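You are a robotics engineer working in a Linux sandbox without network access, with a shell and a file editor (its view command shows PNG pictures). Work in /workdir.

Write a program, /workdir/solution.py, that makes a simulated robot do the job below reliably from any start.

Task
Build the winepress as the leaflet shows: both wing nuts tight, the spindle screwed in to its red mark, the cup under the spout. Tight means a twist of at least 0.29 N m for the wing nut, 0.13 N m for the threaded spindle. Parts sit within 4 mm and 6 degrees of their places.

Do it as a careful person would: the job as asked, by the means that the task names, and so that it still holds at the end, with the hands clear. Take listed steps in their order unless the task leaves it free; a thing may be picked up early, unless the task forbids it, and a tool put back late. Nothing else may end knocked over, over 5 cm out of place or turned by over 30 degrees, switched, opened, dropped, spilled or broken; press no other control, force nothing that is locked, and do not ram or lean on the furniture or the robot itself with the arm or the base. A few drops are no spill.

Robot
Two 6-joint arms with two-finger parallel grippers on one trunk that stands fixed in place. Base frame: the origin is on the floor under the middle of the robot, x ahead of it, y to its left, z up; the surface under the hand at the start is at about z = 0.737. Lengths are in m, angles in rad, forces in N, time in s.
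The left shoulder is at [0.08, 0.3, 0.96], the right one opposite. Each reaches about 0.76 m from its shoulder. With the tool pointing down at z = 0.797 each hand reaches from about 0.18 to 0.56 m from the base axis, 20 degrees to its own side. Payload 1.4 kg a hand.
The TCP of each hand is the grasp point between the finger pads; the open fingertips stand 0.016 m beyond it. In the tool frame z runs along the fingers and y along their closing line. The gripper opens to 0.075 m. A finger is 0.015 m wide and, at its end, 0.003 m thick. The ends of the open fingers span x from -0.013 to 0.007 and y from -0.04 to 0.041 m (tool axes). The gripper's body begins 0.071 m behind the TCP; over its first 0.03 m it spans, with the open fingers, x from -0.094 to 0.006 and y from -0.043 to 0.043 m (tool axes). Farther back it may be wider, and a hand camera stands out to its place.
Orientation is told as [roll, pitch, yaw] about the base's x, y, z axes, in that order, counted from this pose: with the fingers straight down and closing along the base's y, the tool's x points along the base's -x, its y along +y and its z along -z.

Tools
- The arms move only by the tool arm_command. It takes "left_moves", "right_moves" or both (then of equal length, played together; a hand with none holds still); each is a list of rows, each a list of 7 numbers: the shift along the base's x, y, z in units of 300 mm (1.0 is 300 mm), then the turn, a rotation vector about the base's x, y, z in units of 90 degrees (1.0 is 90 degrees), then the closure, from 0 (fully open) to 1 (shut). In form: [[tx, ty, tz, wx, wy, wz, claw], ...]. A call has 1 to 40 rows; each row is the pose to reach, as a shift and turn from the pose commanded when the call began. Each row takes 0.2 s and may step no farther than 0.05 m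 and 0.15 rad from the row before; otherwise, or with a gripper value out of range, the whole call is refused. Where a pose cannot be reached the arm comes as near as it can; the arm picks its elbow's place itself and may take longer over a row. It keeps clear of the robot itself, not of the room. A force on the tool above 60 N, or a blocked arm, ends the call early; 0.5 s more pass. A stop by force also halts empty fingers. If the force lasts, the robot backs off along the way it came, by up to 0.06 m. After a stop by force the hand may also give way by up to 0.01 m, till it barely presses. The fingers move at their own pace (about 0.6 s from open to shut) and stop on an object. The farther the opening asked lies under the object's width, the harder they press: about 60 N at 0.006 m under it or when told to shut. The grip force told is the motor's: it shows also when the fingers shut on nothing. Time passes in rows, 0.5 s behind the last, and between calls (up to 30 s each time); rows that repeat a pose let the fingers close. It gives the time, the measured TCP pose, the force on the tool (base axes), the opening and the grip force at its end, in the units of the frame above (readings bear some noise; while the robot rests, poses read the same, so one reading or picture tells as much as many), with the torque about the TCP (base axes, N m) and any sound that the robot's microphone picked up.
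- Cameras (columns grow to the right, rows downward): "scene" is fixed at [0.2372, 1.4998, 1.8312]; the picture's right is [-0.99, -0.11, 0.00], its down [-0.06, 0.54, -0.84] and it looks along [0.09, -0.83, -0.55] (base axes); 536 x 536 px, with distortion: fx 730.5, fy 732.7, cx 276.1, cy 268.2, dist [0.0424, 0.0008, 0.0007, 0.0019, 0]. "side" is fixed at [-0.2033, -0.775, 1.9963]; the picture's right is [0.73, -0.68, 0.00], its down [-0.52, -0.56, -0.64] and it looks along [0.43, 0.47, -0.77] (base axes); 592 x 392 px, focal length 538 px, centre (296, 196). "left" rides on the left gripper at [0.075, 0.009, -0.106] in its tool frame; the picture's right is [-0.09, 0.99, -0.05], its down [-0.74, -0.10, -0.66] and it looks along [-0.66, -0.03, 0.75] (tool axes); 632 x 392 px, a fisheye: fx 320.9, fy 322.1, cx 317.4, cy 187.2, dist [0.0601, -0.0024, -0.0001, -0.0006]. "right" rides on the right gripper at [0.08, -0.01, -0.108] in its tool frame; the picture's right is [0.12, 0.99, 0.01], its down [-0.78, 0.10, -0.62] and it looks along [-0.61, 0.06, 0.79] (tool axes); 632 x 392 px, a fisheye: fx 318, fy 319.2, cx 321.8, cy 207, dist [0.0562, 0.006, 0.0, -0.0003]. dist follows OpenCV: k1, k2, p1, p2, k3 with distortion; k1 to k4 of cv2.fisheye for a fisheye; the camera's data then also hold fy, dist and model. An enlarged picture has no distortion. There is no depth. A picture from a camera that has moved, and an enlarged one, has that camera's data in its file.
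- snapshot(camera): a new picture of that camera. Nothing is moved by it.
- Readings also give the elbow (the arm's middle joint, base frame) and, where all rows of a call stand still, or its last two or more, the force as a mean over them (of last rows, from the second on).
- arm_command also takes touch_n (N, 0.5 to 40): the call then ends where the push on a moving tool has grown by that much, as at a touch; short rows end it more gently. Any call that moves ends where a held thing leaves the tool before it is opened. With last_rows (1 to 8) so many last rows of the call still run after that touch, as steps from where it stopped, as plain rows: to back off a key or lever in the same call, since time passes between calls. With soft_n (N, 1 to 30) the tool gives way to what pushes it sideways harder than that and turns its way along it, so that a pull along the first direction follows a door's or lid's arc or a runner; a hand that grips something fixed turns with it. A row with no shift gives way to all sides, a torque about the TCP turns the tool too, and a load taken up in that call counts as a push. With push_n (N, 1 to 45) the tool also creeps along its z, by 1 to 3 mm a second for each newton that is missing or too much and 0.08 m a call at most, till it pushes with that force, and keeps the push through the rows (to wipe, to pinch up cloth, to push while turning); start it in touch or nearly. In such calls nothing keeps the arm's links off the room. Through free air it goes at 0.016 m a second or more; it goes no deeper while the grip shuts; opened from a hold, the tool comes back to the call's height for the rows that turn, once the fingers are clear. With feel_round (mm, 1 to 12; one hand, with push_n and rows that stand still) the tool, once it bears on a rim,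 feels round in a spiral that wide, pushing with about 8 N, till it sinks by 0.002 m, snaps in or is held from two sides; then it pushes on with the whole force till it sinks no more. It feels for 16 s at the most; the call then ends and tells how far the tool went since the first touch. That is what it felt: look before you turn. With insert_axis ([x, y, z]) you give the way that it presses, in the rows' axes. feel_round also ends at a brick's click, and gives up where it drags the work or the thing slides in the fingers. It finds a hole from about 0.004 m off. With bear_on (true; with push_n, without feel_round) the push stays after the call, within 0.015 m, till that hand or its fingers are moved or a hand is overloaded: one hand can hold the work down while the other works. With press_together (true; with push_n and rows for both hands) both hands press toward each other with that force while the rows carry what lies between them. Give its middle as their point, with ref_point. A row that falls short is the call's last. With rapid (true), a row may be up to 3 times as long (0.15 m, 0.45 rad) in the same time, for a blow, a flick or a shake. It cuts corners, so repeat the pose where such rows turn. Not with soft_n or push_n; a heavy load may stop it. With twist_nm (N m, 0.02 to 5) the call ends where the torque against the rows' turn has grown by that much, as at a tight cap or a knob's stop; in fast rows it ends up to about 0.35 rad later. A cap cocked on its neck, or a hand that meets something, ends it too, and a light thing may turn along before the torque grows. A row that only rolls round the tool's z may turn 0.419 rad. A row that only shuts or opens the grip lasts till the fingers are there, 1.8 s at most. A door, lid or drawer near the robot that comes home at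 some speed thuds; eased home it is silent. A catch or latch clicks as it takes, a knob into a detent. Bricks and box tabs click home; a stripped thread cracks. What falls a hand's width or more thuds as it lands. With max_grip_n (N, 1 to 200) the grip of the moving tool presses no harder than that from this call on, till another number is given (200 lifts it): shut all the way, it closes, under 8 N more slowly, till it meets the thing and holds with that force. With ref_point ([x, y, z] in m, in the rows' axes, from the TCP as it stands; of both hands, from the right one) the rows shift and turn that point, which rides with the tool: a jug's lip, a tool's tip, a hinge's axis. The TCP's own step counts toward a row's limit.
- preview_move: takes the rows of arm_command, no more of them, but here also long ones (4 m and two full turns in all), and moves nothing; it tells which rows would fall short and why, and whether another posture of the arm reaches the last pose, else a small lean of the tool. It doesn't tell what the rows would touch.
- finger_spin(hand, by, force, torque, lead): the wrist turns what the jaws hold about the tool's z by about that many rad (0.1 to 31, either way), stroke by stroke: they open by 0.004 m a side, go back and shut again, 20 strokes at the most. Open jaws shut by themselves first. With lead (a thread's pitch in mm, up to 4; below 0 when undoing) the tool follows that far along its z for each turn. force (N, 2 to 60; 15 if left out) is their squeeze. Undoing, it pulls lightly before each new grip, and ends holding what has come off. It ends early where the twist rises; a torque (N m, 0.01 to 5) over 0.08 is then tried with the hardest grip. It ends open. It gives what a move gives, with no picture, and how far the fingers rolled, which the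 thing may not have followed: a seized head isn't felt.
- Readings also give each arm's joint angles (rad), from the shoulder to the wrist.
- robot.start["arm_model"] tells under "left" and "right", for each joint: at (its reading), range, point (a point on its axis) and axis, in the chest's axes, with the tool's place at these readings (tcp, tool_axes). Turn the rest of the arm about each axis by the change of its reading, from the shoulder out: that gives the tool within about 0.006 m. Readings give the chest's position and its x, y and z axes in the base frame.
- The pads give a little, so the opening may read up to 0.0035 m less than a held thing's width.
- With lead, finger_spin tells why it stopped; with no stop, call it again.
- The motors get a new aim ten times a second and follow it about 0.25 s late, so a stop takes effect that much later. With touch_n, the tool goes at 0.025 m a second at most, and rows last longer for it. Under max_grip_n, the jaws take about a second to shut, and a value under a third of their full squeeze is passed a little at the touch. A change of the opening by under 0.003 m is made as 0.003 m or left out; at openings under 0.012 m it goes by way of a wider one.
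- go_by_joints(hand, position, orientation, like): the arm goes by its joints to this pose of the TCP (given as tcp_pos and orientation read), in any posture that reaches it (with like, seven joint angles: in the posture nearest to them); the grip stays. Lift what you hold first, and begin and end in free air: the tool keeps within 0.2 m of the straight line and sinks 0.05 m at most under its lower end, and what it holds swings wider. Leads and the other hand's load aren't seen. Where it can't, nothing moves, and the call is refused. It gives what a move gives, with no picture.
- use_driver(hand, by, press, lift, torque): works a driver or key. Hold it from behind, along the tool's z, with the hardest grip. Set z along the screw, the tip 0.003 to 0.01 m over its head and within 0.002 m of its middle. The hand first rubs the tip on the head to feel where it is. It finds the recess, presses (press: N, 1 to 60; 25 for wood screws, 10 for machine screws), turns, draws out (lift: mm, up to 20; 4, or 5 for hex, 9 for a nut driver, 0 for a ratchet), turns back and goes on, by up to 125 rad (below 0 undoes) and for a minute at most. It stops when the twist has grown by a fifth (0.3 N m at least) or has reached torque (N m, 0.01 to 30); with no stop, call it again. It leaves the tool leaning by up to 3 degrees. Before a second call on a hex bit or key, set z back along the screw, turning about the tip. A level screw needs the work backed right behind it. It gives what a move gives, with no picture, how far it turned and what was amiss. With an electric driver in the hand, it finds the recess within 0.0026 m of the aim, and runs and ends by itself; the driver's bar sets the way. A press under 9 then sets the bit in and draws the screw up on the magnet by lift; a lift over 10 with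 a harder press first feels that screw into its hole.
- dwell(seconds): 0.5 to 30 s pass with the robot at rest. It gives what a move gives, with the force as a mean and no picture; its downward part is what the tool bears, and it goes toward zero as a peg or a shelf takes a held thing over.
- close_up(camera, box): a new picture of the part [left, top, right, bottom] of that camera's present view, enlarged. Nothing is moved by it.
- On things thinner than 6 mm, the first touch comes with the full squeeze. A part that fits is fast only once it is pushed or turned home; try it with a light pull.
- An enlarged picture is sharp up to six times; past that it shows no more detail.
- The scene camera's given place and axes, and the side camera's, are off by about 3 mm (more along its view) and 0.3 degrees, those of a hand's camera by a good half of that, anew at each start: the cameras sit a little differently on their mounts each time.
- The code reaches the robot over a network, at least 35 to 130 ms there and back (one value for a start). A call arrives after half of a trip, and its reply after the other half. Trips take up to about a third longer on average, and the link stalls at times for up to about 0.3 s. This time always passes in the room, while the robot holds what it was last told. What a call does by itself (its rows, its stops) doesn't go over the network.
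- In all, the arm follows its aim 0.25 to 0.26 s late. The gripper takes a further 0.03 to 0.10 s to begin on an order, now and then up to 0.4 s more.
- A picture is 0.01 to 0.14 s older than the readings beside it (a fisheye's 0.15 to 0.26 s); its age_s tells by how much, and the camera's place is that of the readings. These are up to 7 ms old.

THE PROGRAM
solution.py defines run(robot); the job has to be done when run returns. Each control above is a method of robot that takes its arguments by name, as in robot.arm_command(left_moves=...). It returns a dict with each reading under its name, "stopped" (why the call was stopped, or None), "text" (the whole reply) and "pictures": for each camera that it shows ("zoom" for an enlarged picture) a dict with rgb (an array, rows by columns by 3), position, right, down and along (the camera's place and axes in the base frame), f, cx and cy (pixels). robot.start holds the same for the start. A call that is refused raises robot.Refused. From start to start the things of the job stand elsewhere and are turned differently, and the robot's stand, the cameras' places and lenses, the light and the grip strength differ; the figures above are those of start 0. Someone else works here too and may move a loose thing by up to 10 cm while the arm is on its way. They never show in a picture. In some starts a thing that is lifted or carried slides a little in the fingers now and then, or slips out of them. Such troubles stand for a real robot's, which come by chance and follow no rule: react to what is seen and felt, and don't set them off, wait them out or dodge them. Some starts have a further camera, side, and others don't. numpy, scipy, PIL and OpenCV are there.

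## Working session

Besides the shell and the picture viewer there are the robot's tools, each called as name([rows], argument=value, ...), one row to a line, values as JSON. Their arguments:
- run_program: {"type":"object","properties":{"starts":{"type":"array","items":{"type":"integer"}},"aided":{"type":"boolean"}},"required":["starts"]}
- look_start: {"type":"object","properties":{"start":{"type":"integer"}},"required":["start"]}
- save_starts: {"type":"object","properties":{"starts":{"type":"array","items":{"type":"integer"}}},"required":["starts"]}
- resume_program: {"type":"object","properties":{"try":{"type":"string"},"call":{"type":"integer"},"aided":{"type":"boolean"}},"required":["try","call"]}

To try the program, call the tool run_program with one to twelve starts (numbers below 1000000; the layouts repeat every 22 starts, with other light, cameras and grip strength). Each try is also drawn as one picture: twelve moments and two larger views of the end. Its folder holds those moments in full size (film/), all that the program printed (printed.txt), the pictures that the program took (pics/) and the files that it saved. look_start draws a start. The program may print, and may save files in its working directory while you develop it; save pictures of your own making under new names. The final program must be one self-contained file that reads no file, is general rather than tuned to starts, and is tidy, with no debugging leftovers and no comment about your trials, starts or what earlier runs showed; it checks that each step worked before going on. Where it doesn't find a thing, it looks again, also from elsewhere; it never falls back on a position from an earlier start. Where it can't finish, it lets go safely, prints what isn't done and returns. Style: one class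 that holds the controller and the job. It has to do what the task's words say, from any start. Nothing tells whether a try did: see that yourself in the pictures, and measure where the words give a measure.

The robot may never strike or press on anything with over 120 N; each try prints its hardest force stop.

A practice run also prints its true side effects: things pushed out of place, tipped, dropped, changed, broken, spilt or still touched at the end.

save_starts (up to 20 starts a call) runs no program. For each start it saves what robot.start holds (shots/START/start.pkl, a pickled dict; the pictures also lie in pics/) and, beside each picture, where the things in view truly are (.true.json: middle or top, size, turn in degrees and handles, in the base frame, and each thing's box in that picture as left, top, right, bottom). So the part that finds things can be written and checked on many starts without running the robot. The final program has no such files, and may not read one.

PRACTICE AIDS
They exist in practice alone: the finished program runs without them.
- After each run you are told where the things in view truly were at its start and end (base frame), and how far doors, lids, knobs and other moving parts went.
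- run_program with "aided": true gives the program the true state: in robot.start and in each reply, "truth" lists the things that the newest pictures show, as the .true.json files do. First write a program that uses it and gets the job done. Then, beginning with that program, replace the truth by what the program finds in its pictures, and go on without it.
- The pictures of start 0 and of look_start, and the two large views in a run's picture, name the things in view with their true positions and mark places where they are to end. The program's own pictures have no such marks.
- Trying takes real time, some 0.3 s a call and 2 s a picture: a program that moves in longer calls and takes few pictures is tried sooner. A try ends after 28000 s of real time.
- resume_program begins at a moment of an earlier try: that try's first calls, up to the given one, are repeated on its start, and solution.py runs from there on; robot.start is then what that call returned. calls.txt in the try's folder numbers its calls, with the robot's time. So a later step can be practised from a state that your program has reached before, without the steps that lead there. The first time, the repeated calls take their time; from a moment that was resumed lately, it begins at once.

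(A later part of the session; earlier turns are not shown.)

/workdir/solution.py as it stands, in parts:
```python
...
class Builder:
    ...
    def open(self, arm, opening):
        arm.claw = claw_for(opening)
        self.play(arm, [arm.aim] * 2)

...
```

```bash
cd /workdir && cat tmp/both.sh && cat src/70_handling.py | cut -c1-220
```

```text
export OMP_NUM_THREADS=1 OPENBLAS_NUM_THREADS=1
cd /workdir; (python3 $1 $2 > tmp/o1.txt 2>&1 & python3 $1 $3 > tmp/o2.txt 2>&1; wait); cat tmp/o1.txt tmp/o2.txt | sed 's/  */ /g; s/\. / /g'
    # ------------------------------------------------------------ choosing how to hold a part

    def ways_to_hold(self, part, path, seated=False, among=None, as_held=False):
        """For each arm and grip that can take the part through the poses of a path: the least strain, and the part's turn."""
        found, saved = {}, (part.parent, part.local)
        threaded = seated and part.name in THREADS
        for angle in np.linspace(0, 2 * PI, 24 if threaded else TURNS.get(part.name, 2), endpoint=False):
            frames = [frame @ turn(z=angle) for frame in path]
            part.parent, part.local = None, frames[-1]
            for arm, grip in itertools.product(self.arms, GRIPS[part.name]) if among is None else among:
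                stages = frames[:-1] + [shifted(frames[-1], seated * grip.above * MM * UP)]
                stages += [frames[-1] @ turn(z=swing) for swing in (0.08, -FIRST_TURN)] * threaded
                holds = [inv(saved[1])] if as_held else [grip.tool(self.scale, pivot) for pivot in sorted({0, seated * grip.pivot})]
                tools = [stage @ hold for hold in holds for stage in stages]
                strain = self.strain(arm, tools, grip.opening(self.scale, 3 if seated else 4.5), [part] * seated)
                strain += grip.cost + 0.4 * self.mishaps[arm, grip]
                if strain < found.get((arm, grip), [math.inf])[0]:
                    found[arm, grip] = strain, turn(z=angle)
        part.parent, part.local = saved
        return found

    def ways_to_lift(self, part, frame, among=None):
        return self.ways_to_hold(part, [shifted(frame, 0.025 * UP), frame], among=among)

    def ways_to_seat(self, part, path, held_by=None):
        among = held_by and [(held_by, held_by.grip)]
        return self.ways_to_hold(part, [shifted(path[0].pose, 0.01 * UP), path[-1].pose], True, among, bool(held_by))

    def plan(self, parts, ends):
        """The easiest move that takes one of the parts to its seat in one of the ways that serve there."""
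        return min([Move(strain + ends[way][0], *way, part, part.pose @ spin, ends[way][1]) for part in parts
                    for way, (strain, spin) in self.ways_to_lift(part, part.pose, ends).items()], default=Move())

    def free_spots(self, part, like, lean=0.0):
        """Random poses in which the part could be laid on the table: as is usual or as in the given one, but for a lean."""
        flats = list(rests(part.name, self.scale, True))
        if part.name != "stave":
            flats = flats[:int(like[2, 2] < 0.9)] + [min(flats, key=lambda rest: abs(rest[2, 2] - like[2, 2]))]
        points = np.c_[self.random.uniform(self.bounds[0] + 0.035, [0.1, self.bounds[1, 1]], (1500, 2)), np.zeros(1500)]
        for point in carry(self.press.pose, points):
            first, second = [turn(z=angle) for angle in self.random.uniform(0, 2 * PI, 2)]
            frame = pose(point) @ first @ turn(x=lean) @ second @ self.random.choice(flats)
            skin = part.skin(frame)
            if (abs(point[1]) < 0.5 and carry(inv(self.press.pose), skin)[:, 0].min() > self.bounds[0, 0]
                    and self.gaps(skin, [part, self.table]).min() > 0.018):
                yield shifted(frame, bool(lean) * (point[2] - skin[:, 2].min()) * UP)

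    def hazard(self, part, spot):
        """What it counts against a spot that the part has to be carried there, and near to the table's front edge."""
        inward = carry(inv(self.press.pose), spot[:3, 3])[0] - self.bounds[0, 0]
        return 2 * norm(spot[:3, 3] - part.at) + 12 * max(0.0, 0.12 - inward)

    def ways_to_stand(self, nut, ends):
        """For each arm and grip that can set a lying nut on its base, ready for one of the ends: the least strain, and its pose.

        The hand cannot tilt far enough over the table, so the nut is let go leaning and rights itself."""
        found, steep = {}, [way for way in ends if way[1].tilt < 60]
        for spot in itertools.islice(self.free_spots(nut, np.eye(4)), 600):
            onward = [strain + ends[way][0] for way, (strain, _) in self.ways_to_lift(nut, spot, steep).items()]
            for way in itertools.product(self.arms, [grip for grip in GRIPS[nut.name] if onward and 60 < grip.tilt < 85]):
                lean = (way[1].tilt - 52) * DEG
                frame = shifted(spot @ turn(x=lean), NUT_FOOT * self.scale * math.sin(lean) * UP)
                for strain, spin in self.ways_to_lift(nut, frame, [way]).values():
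                    cost = (strain + min(onward)) / 2 + self.hazard(nut, spot) + (lean / 0.57) ** 8
                    if cost < found.get(way, [math.inf])[0]:
                        found[way] = cost, frame @ spin
        return found

    def some(self, ways):
        """A few of each arm's ways to hold a part, drawn by lot; the easier ones more often."""
        drawn = sorted(ways, key=lambda way: ways[way][0] ** 2 * self.random.random())
        return [way for arm in self.arms for way in [way for way in drawn if way[0] is arm][:5]]

    def stopover(self, part, starts, ends):
        """A move that lays the part down elsewhere; at best where it can be taken up in one of the ways of the ends."""
        moves, serving = [], 0
        for spot in itertools.islice(self.free_spots(part, part.pose), 1200 // TURNS.get(part.name, 2)):
            onward = [strain + ends[way][0] for way, (strain, _) in self.ways_to_lift(part, spot, self.some(ends)).items()]
            for way, (strain, spin) in self.ways_to_lift(part, spot, self.some(starts) * bool(onward or not serving)).items():
                cost = strain + starts[way][0] + min(onward, default=20) + self.hazard(part, spot)
                moves.append(Move(cost, *way, part, part.pose @ starts[way][1], spot @ spin))
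                serving += bool(onward)
            if serving > 40:
                break
        return min(moves, default=Move())

    def handover(self, part, starts, ends):
        """A move that holds the part up for the other arm to take it over in one of the ways of the ends."""
        moves = []
        for _ in range(800 // TURNS.get(part.name, 2)):
            spot = pose(self.random.uniform((0.35, -0.3, 0.9), (0.6, 0.3, 1.05))) @ turn(z=self.random.uniform(0, 2 * PI))
            if self.gaps(part.skin(spot), [part]).min() < 0.04:
                continue
            gives, takes = [self.ways_to_lift(part, spot, self.some(ways)) for ways in (starts, ends)]
            for give, take in itertools.product(gives, takes):
                first, second = [way[0].solve(spot @ ways[way][1] @ way[1].tool(self.scale)) for way, ways in ((give, gives), (take, takes))]
                apart = give[0].apart(take[0].balls(second, 0.04), first) if give[0] is not take[0] else 0
                if apart > 0.035:
                    cost = starts[give][0] + gives[give][0] + takes[take][0] + ends[take][0] + 0.1 / apart
                    then = Move(cost, *take, part, spot @ takes[take][1], ends[take][1])
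                    moves.append(Move(cost, *give, part, part.pose @ starts[give][1], spot @ gives[give][1], then))
        return min(moves, default=Move())

    def detour(self, part, ends):
        """The easiest move after which a part that cannot go straight to its seat can be held anew."""
        exact, rough = [list(itertools.product(self.arms, grips)) for grips in (GRIPS[part.name], rough_grips(part))]
        starts, move = self.ways_to_lift(part, part.pose, exact + rough), Move()
        for enough in np.linspace(3.5, 9, 12):
            if starts and ends and move.strain > enough:
                move = min(move, self.stopover(part, starts, ends))
                if move.strain > 6 and "ring" in part.name:
                    move = min(move, self.handover(part, starts, ends))
        if starts and ends and move.strain > 20:  # it takes two stops: the first is where new grips open up
            fresh = {way: [9 + 3 * all(arm is not way[0] for arm, _ in ends)] for way in exact if way not in starts}
            move = min(move, *[self.stopover(part, starts, fresh) for _ in range(2)])
        return move

    # ------------------------------------------------------------ taking parts up and laying them down

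    def in_hand(self, arm, loose=1.0):
        """Covariance of the held part's pose between the fingers."""
        pivot = np.clip(0.2 / arm.held.radius, 3, 10)
        doubt = spread([2, 1.5, 2], np.array([0.4, 1, 0.4]) * pivot, inv(arm.held.local) @ pose(0.008 * UP))
        return loose ** 2 * (doubt + 0.5 * rolling(arm.held))

    def sight(self, arm, part, doubt):
        """Finds a part, with what it stands in, within some millimetres of where it was last seen."""
        base, doubts = part.parent if part.parent in self.things else part, {part: spread(0.3, 0.8)}
        group, views, other = [base] + [thing for thing in self.things if thing.parent is base], [self.shoot(arm)], self.other(arm)
        if other.held:
            doubts[part] = self.in_hand(other, doubt / 5)
            views.append(self.shoot(other))
        elif base is not self.press:
            doubts[base] = level_spread(base, doubt, doubt / len(group) ** 0.5)
        marks = [thing for thing in self.things if thing in (self.press, *group) and thing not in doubts]
        was, local = part.middle, base.local
        if self.look(views, doubts, marks, doubt * MM, 0.55) < 0.42 - 0.05 * min(2, self.missed(part)):
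            base.local = local
            self.misses.append((part.name, part.middle))
            part.attach(other.hand if other.held else None)
            raise Failed(f"the {part.name} is not where it was")
        if norm(part.middle - was) > 0.022:
            raise Failed(f"the {part.name} has been moved")
        unroll(part)

    def way_in(self, arm, tool):
        """The direction from which the hand comes to a pose: from behind and above, more steeply where room is short."""
        ways = [unit(UP - share * tool[:3, 2]) for share in (1, 0.6, 0.3, 0)]
        return next((way for way in ways if self.strain(arm, [shifted(tool, 0.05 * way)], arm.opening) < math.inf), ways[0])

    def pick(self, move, lift=0.03):
        """Takes a part up and sees how it sits in the hand."""
        arm, grip, part = move.arm, move.grip, move.part
        part.local = part.local @ turn(z=heading((inv(part.pose) @ move.start)[:3, 0]))
        arm.grip, tool = grip, grip.tool(self.scale)
        openings = [grip.opening(self.scale, spare) for spare in (grip.spare, 6, 5, 4)]
        roomy = (wide for wide in openings if self.strain(arm, [part.pose @ tool], wide + MM, [part]) < math.inf)
        self.set_jaws(arm, next(roomy, openings[-1]))
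        self.note("jaws", round((arm.opening - openings[0]) / MM)) if arm.opening < openings[0] - 1.5 * MM else None
        back = self.way_in(arm, part.pose @ tool)
        self.travel(arm, shifted(part.pose @ tool, 0.05 * back))
        self.sight(arm, part, 5)
        self.settle(arm, shifted(part.pose @ tool, 0.025 * back), 2 * MM, 1)
        self.sight(arm, part, 2.5)
        goal = part.pose @ tool
        lowered = carry(goal, arm.hand.shape.corners * MM) - np.arange(0.25, 12, 0.5)[:, None, None] * MM * UP
        spare = 0.5 * MM * np.cumprod(self.gaps(lowered, [part]).min(1) > 0).sum()
        if grip.sink:  # the fingers' lowest corners go down to what the part lies on, right under the point that is gripped
            lean = np.clip(7 * goal[2, 0], -3.5, 3.5) * MM * unit(goal[:3, 0] * [1, 1, 0])
            goal = shifted(goal, lean - min(spare - 1.5 * MM, grip.sink * MM) * UP)
        self.settle(arm, goal, 1.2 * MM, 3, touching=grip.sink > 0)
        if norm(arm.lag) > 0.005:
            raise Failed(f"the fingers do not get around the {part.name}")
        if spare < grip.sink * MM:
            self.slide(arm, shifted(goal, -3 * MM * UP), 0.002)
        local = inv(arm.hand.pose) @ part.pose
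        exact = grip.rough is None
        self.open(arm, exact * grip.width * self.scale - 0.01)
        self.note("closed", round(arm.opening / MM, 1), round(grip.width * self.scale / MM, 1), tw(offset(arm.hand.pose, part.pose @ tool)))
        if not (-4.5 * MM < arm.opening - grip.width * self.scale < 4.5 * MM if exact else arm.grips):
            raise Failed(f"the {part.name} is not properly between the fingers")
        slotted = part.name == "stave" and part.parent is self.press
        part.parent, part.local, arm.held, arm.lay = arm.hand, local, part, move.start
        if self.other(arm).held:
            self.release(self.other(arm), 8)
            self.rest(self.other(arm))
        if slotted:
            self.draw_out(arm)
        else:
            self.slide(arm, shifted(arm.hand.pose, lift * UP), 0.007)
        arm.trim(0.6)
        if exact and self.look([self.shoot(arm)], {part: self.in_hand(arm)}, reach=0.008) < 0.3:
            raise Failed(f"the {part.name} is not seen in the hand")
        self.note("in hand", tw(offset(np.eye(4), part.local @ tool)))

    def wiggle(self, arm, tool, phase, rise=0.0):
        """Takes the held part once round a small circle about a pose of the hand, turning it to and fro."""
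        axis, swing = carry(tool, arm.held.local[:3, 3]), min(0.0018 / arm.held.radius, 0.05)
        tools = [shifted(swung(tool, axis, swing * math.sin(angle + phase)), rot(angle * UP) @ [0.0015, 0, rise * angle / (2 * PI)])
                 for angle in np.linspace(0, 2 * PI, 8)]
        self.play(arm, map(arm.solve, tools + [shifted(tool, rise * UP)]))

    def draw_out(self, arm):
        """Wiggles the held stave out of its slot; if the foot ring comes along, both are set down again."""
        stave, foot, start = arm.held, self.fitted("foot ring")[0], arm.hand.pose
        for turns in range(4):
            self.wiggle(arm, shifted(start, 0.004 * turns * UP), 2 * turns, 0.004)
        self.slide(arm, shifted(start, 0.028 * UP), 0.005)
        if self.inspect(arm, {foot: level_spread(foot, 0.5, 0.3, 0.05)}) < 0.3:
            self.slide(arm, start, 0.003)
            self.release(arm)
            stave.parent, stave.local = self.press, inv(self.press.pose) @ arm.lay
            raise Failed("the stave sticks in its slot")

    def hand_for(self, arm, frame):
        """The hand's pose that puts the held part at the frame."""
        return frame @ inv(arm.held.local)

    def release(self, arm, spare=4):
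        """Lets go of the held part and backs off."""
        if norm(arm.lag) > 0.002:  # the arm first stops pressing
            self.play(arm, [arm.joints])
        if arm.held.parent is arm.hand:
            arm.held.attach(None)
        opening, arm.held, arm.grip = arm.grip.opening(self.scale, spare), None, None
        self.open(arm, opening)
        self.back_off(arm)

    def back_off(self, arm):
        self.slide(arm, shifted(arm.hand.pose, 0.025 * unit(UP - arm.hand.pose[:3, 2])), 0.008)

    def touchdown(self, arm, frame):
        """The hand's pose that sets the held part on the table at a frame, as nearly as its turn in the fingers allows."""
        planned, part = frame @ arm.grip.tool(self.scale), arm.held
        for share in (1, 0.75, 0.5, 0.25, 0):
            tool = nudged(planned, share * offset(planned, self.hand_for(arm, frame)))
            tool = shifted(tool, (self.table.at[2] - part.skin(tool @ part.local)[:, 2].min()) * UP)
            if self.feasible(arm, tool):
                return tool
        return planned

    def lay_down(self, arm, frame):
        """Lays the held part on the table."""
        part = arm.held
        self.travel(arm, shifted(self.touchdown(arm, frame), 0.025 * UP))
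        self.look([self.shoot(arm)], {part: self.in_hand(arm, 0.6)} if arm.grip.rough is None else {}, [self.press])
        tool = self.touchdown(arm, frame)
        self.settle(arm, shifted(tool, 0.008 * UP), 1.5 * MM, 2)
        self.slide(arm, shifted(tool, -0.004 * UP), 0.002)
        self.release(arm, 8)
        part.local = shifted(frame, (part.at - frame[:3, 3]) * [1, 1, 0])
        if frame[2, 2] > 0.75:  # if it leans, it drops onto its base
            part.local = pose([*part.at[:2], self.table.at[2]]) @ turn(z=heading(frame[:3, 0]))

    def lay_aside(self, arm):
        """Lays the held part back where it lay, or else nearby.

        If its grip does not let it lie flat, it stays in the hand for another try; after that it is laid down edge first."""
        part = arm.held
        back = [arm.lay] * int(part.skin(arm.lay)[:, 2].min() < self.table.at[2] + 0.003)
        for lean in (0, 9 * DEG, 16 * DEG, 22 * DEG)[:self.mishaps[arm, arm.grip]]:
            ways = ((spot, self.ways_to_lift(part, spot, [(arm, arm.grip)]))
                    for spot in itertools.chain(back, self.free_spots(part, arm.lay, lean)))
            moves = (Move(strain + 3 * norm(spot[:3, 3] - part.at), end=spot @ spin)
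                     for spot, way in ways for strain, spin in way.values())
            move = min(itertools.islice(moves, 30), default=None)
            if move:
                self.lay_down(arm, move.end)
                break

    def ways_to_hook(self, ring):
        """Moves in which the fingertips hook into a ring and draw it toward the robot."""
        for arm, tilt, roll, aside in itertools.product(self.arms, range(36, 61, 4), (-1, -0.5, 0, 0.5, 1), np.linspace(-0.8, 0.8, 9)):
            azimuth = heading(ring.at - arm.base)
            way = -rot((azimuth + aside) * UP)[:, 0]
            tip = ring.point(ring.shape.high * UP) + 36 * self.scale * way - 0.008 * UP
            tool = tool_pose(tip, azimuth, tilt * DEG) @ pose(-0.016 * UP) @ turn(z=roll)
            skin = np.vstack([ring.skin(shifted(ring.pose, far * way)) for far in (0.025, 0.05)])
            room = self.gaps(skin, [ring, self.table]).min()
            strain = self.strain(arm, [shifted(tool, far * way + 0.003 * UP) for far in (0, 0.05)], 0, [ring])
            yield Move(strain + 2 * abs(aside) + 0.03 * tilt - 150 * min(room, 0.015), arm, start=tool, end=shifted(tool, 0.055 * way))

    def ways_to_push(self, part):
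        """Moves in which the fingertips push a part away from its neighbours and into easier reach."""
        skin = part.skin(part.pose)
        for arm, angle in itertools.product(self.arms, range(0, 360, 15)):
            way, across, _ = rot(angle * DEG * UP).T
            end = shifted(part.pose, 0.045 * way)
            if self.gaps(np.linspace(skin, part.skin(end), 6)[1:] + 0.003 * UP, [part]).min() < 0:
                continue
            room = self.gaps(part.skin(end) + np.array([[[0.03]], [[0.06]]]) * UP, [part, self.table]).min()
            cost = 20 * abs(norm((end[:3, 3] - arm.base)[:2]) - 0.4) - 100 * min(room, 0.04) + 5 * self.hazard(part, end)
            for _ in range(60):
                back, aside, swing, tilt, roll = self.random.uniform((0.008, -0.25, -1.2, 0, -1.6), (part.radius + 0.012, 0.25, 1.2, 0.9, 1.6))
                tip = part.middle - back * way + aside * part.radius * across
                tip[2] = skin[:, 2].min() + 0.001 + 0.005 * math.sin(tilt)
                tool = tool_pose(tip, heading(tip - arm.base) + swing, tilt) @ pose(-0.016 * UP) @ turn(z=roll)
                last = shifted(tool, (0.045 + back / 2) * way)
                if part.distance(carry(tool, gripper_balls(0)[:, :3])).min() > 0.004:
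                    strain = self.strain(arm, [shifted(each, 0.003 * UP) for each in (tool, *line(tool, last, 0.03))], 0, [part])
                    yield Move(cost + strain + 3 * abs(aside), arm, start=tool, end=last)

    def shove(self, part):
        """Slides a part that cannot be gripped where it lies to a better place, with the tips of the shut fingers."""
        move = min(self.ways_to_hook(part) if "ring" in part.name else self.ways_to_push(part), default=Move())
        if move.strain == math.inf:
            return False
        self.note("shove", round(move.strain, 1), move.arm.name, ((move.end - move.start)[:3, 3] / MM).round())
        self.set_jaws(move.arm, 0)
        self.travel(move.arm, shifted(move.start, 0.045 * self.way_in(move.arm, move.start)))
        was = part.middle
        self.sight(move.arm, part, 5)
        start, end = [shifted(tool, (part.middle - was) * [1, 1, 0]) for tool in (move.start, move.end)]
        self.settle(move.arm, shifted(start, 0.012 * UP), 2 * MM, 2)
        for tool in (start, end, shifted(end, 0.03 * UP)):
            self.slide(move.arm, tool, 0.005)
        part.local = shifted(part.local, 0.8 * (end - start)[:3, 3])
        return True

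    def loose(self, name):
        """The parts of that name that are next in line: strays on the press, then those in the rack, then other strays."""
        parts = [part for part in self.named(name) if part.parent is not self.press or name not in COUNTS]
        if not parts:
            raise Failed(f"no {name} is found")
        return ([part for part in parts if norm((part.middle - self.press.at)[:2]) < 0.11]
                or [part for part in parts if part.parent] or parts)

    def fetch(self, parts, path):
        """Takes up one of the parts in a way that serves for its path into the press, if need be by way of other places."""
        name, seats = parts[0].name, self.ways_to_seat(parts[0], path)
        for arm in self.arms:
            if arm.held and (arm, arm.grip) in seats:
                return Move(0, arm, arm.grip, arm.held, end=seats[arm, arm.grip][1])
        if name in ROUGH and not parts[0].parent:
            parts = [self.look_closer(self.plan(parts, seats).part or parts[0])]
        for stops in range(7):
            # Only the fingers' very ends get hold of a lying nut, so it is stood up before it is carried high.
            stands = name == "wing nut" and parts[0].pose[2, 2] < 0.9 and stops < 5 and self.ways_to_stand(parts[0], seats)
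            ends = stands or seats
            move, detour = self.plan(parts, ends), Move()
            if move.strain > 3.5 + 3 * stops:
                detour = next((each for each in (self.detour(part, ends) for part in parts) if each.arm), detour)
            self.note("plan", name, *["stand"] * bool(stands), *[f"{m.strain:.1f} {m.arm.name} {m.grip.azimuth} {m.grip.tilt} {m.grip.above};" if m.arm else "-;" for m in (move, detour)])
            if stands:
                detour = min(move, detour)
            elif move < detour:
                self.pick(move)
                for _, spin in self.ways_to_seat(move.part, path, move.arm).values():
                    move.end = spin
                return move
            if detour.then:
                self.pick(detour)
                self.travel(detour.arm, self.hand_for(detour.arm, detour.end))
                self.look([self.shoot(detour.arm)], {detour.part: self.in_hand(detour.arm)}, [self.press])
                self.settle(detour.arm, self.hand_for(detour.arm, detour.end), 2 * MM, 2)
                self.pick(detour.then)
                return detour.then
            if detour.arm:
                self.pick(detour)
                self.lay_down(detour.arm, detour.end)
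            elif not ends or parts[0].parent or not self.shove(parts[0]):
                break
            parts = [self.look_closer(detour.part or parts[0])]
        self.daring = min(self.daring + 0.1, 0.3)
        raise Failed(f"no way to take the {name} to its place")
```

```bash
cd /workdir; for d in runs/058_start*; do echo "$d born $(stat -c %w $d | cut -c12-19) first $(find $d -type f -printf '%TT\n' | sort | head -1 | cut -c1-8) last $(stat -c %y $d/calls.txt | cut -c12-19) calls $(wc -l < $d/calls.txt)"; done; ls runs/058_start85; stat -c '%y %n' solution.py; grep -c "def draw_near" solution.py; grep -c "self.note\|# dev\|open(.*\.txt\|pickle" solution.py; ls runs/058_start85/*.py 2>/dev/null && cmp solution.py runs/058_start85/solution.py && echo same
```

```text
runs/058_start113 born 10:33:27 first 00:00:00 last 00:00:00 calls 2177
runs/058_start117 born 10:33:26 first 00:00:00 last 00:00:00 calls 1990
runs/058_start168 born 10:34:05 first 00:00:00 last 00:00:00 calls 2376
runs/058_start75 born 10:34:08 first 00:00:00 last 00:00:00 calls 1769
runs/058_start79 born 10:34:07 first 00:00:00 last 00:00:00 calls 1875
runs/058_start81 born 10:34:07 first 00:00:00 last 00:00:00 calls 1632
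runs/058_start83 born 10:33:26 first 00:00:00 last 00:00:00 calls 1874
runs/058_start85 born 10:33:24 first 00:00:00 last 00:00:00 calls 1759
calls.txt
film
film.png
printed.txt
solution.py
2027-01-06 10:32:38.459518264 +0000 solution.py
1
0
runs/058_start85/solution.py
same
```

```bash
cd /workdir; head -5 runs/058_start85/calls.txt | cut -c1-140; for d in runs/058_start*; do n=$(wc -l < $d/calls.txt); p=$(grep -c "snapshot\|close_up" $d/calls.txt); echo "$d calls $n pictures $p estimate_min $(python3 -c "print(round(($n*0.3+$p*2)/60,1))")"; done; python3 -m py_compile solution.py && echo compiles
```

```text
1 2.6 s arm_command
2 4.0 s arm_command
3 6.6 s arm_command
4 8.0 s arm_command
5 9.6 s arm_command
runs/058_start113 calls 2177 pictures 650 estimate_min 32.6
runs/058_start117 calls 1990 pictures 577 estimate_min 29.2
runs/058_start168 calls 2376 pictures 695 estimate_min 35.0
runs/058_start75 calls 1769 pictures 539 estimate_min 26.8
runs/058_start79 calls 1875 pictures 558 estimate_min 28.0
runs/058_start81 calls 1632 pictures 547 estimate_min 26.4
runs/058_start83 calls 1874 pictures 567 estimate_min 28.3
runs/058_start85 calls 1759 pictures 529 estimate_min 26.4
compiles
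```

```bash
cd /workdir; for d in runs/058_start*; do echo "== $d"; sort $d/printed.txt | uniq -c | sort -rn | head -12 | cut -c1-170; done
```

```text
== runs/058_start113
      1 Trying to tighten the left wing nut: the wing nut is not properly between the fingers.
      1 Trying to set the cup: the cup does not sit in its place.
      1 Trying to set stave 4: the stave sits askew in the fingers.
      1 The wing nut is screwed home, with a twist of 0.60 N m.
      1 The wing nut is screwed home, with a twist of 0.53 N m.
      1 The spindle is screwed home, with a twist of 0.27 N m.
== runs/058_start117
      1 Trying to set the plate: the plate has been moved.
      1 The wing nut is screwed home, with a twist of 0.55 N m.
      1 The wing nut is screwed home, with a twist of 0.53 N m.
      1 The spindle is screwed home, with a twist of 0.26 N m.
== runs/058_start168
      5 Trying to tighten the right wing nut: the wing nut slipped out of the fingers.
      1 Trying to tighten the left wing nut: the wing nut slipped out of the fingers.
      1 Trying to set the plate: the plate slipped out of the fingers.
      1 The wing nut is screwed home, with a twist of 0.58 N m.
      1 The wing nut is screwed home, with a twist of 0.49 N m.
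      1 The spindle is screwed home, with a twist of 0.25 N m.
== runs/058_start75
      1 The wing nut is screwed home, with a twist of 0.59 N m.
      1 The wing nut is screwed home, with a twist of 0.58 N m.
      1 The spindle is screwed home, with a twist of 0.26 N m.
== runs/058_start79
      1 Trying to set the beam: the beam slipped out of the fingers.
      1 The wing nut is screwed home, with a twist of 0.69 N m.
      1 The wing nut is screwed home, with a twist of 0.51 N m.
      1 The spindle is screwed home, with a twist of 0.26 N m.
== runs/058_start81
     12 Trying to tighten the right wing nut: no way to take the wing nut to its place.
      1 Trying to tighten the left wing nut: the wing nut is not properly between the fingers.
      1 The wing nut is screwed home, with a twist of 0.63 N m.
      1 Not done: tighten the right wing nut, screw in the spindle, set the cup, keep the top ring centred, look over the finished press.
== runs/058_start83
      1 The wing nut is screwed home, with a twist of 0.59 N m.
      1 The wing nut is screwed home, with a twist of 0.55 N m.
      1 The spindle is screwed home, with a twist of 0.46 N m.
== runs/058_start85
      1 The wing nut is screwed home, with a twist of 0.60 N m.
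      1 The wing nut is screwed home, with a twist of 0.54 N m.
      1 The spindle is screwed home, with a twist of 0.34 N m.
```

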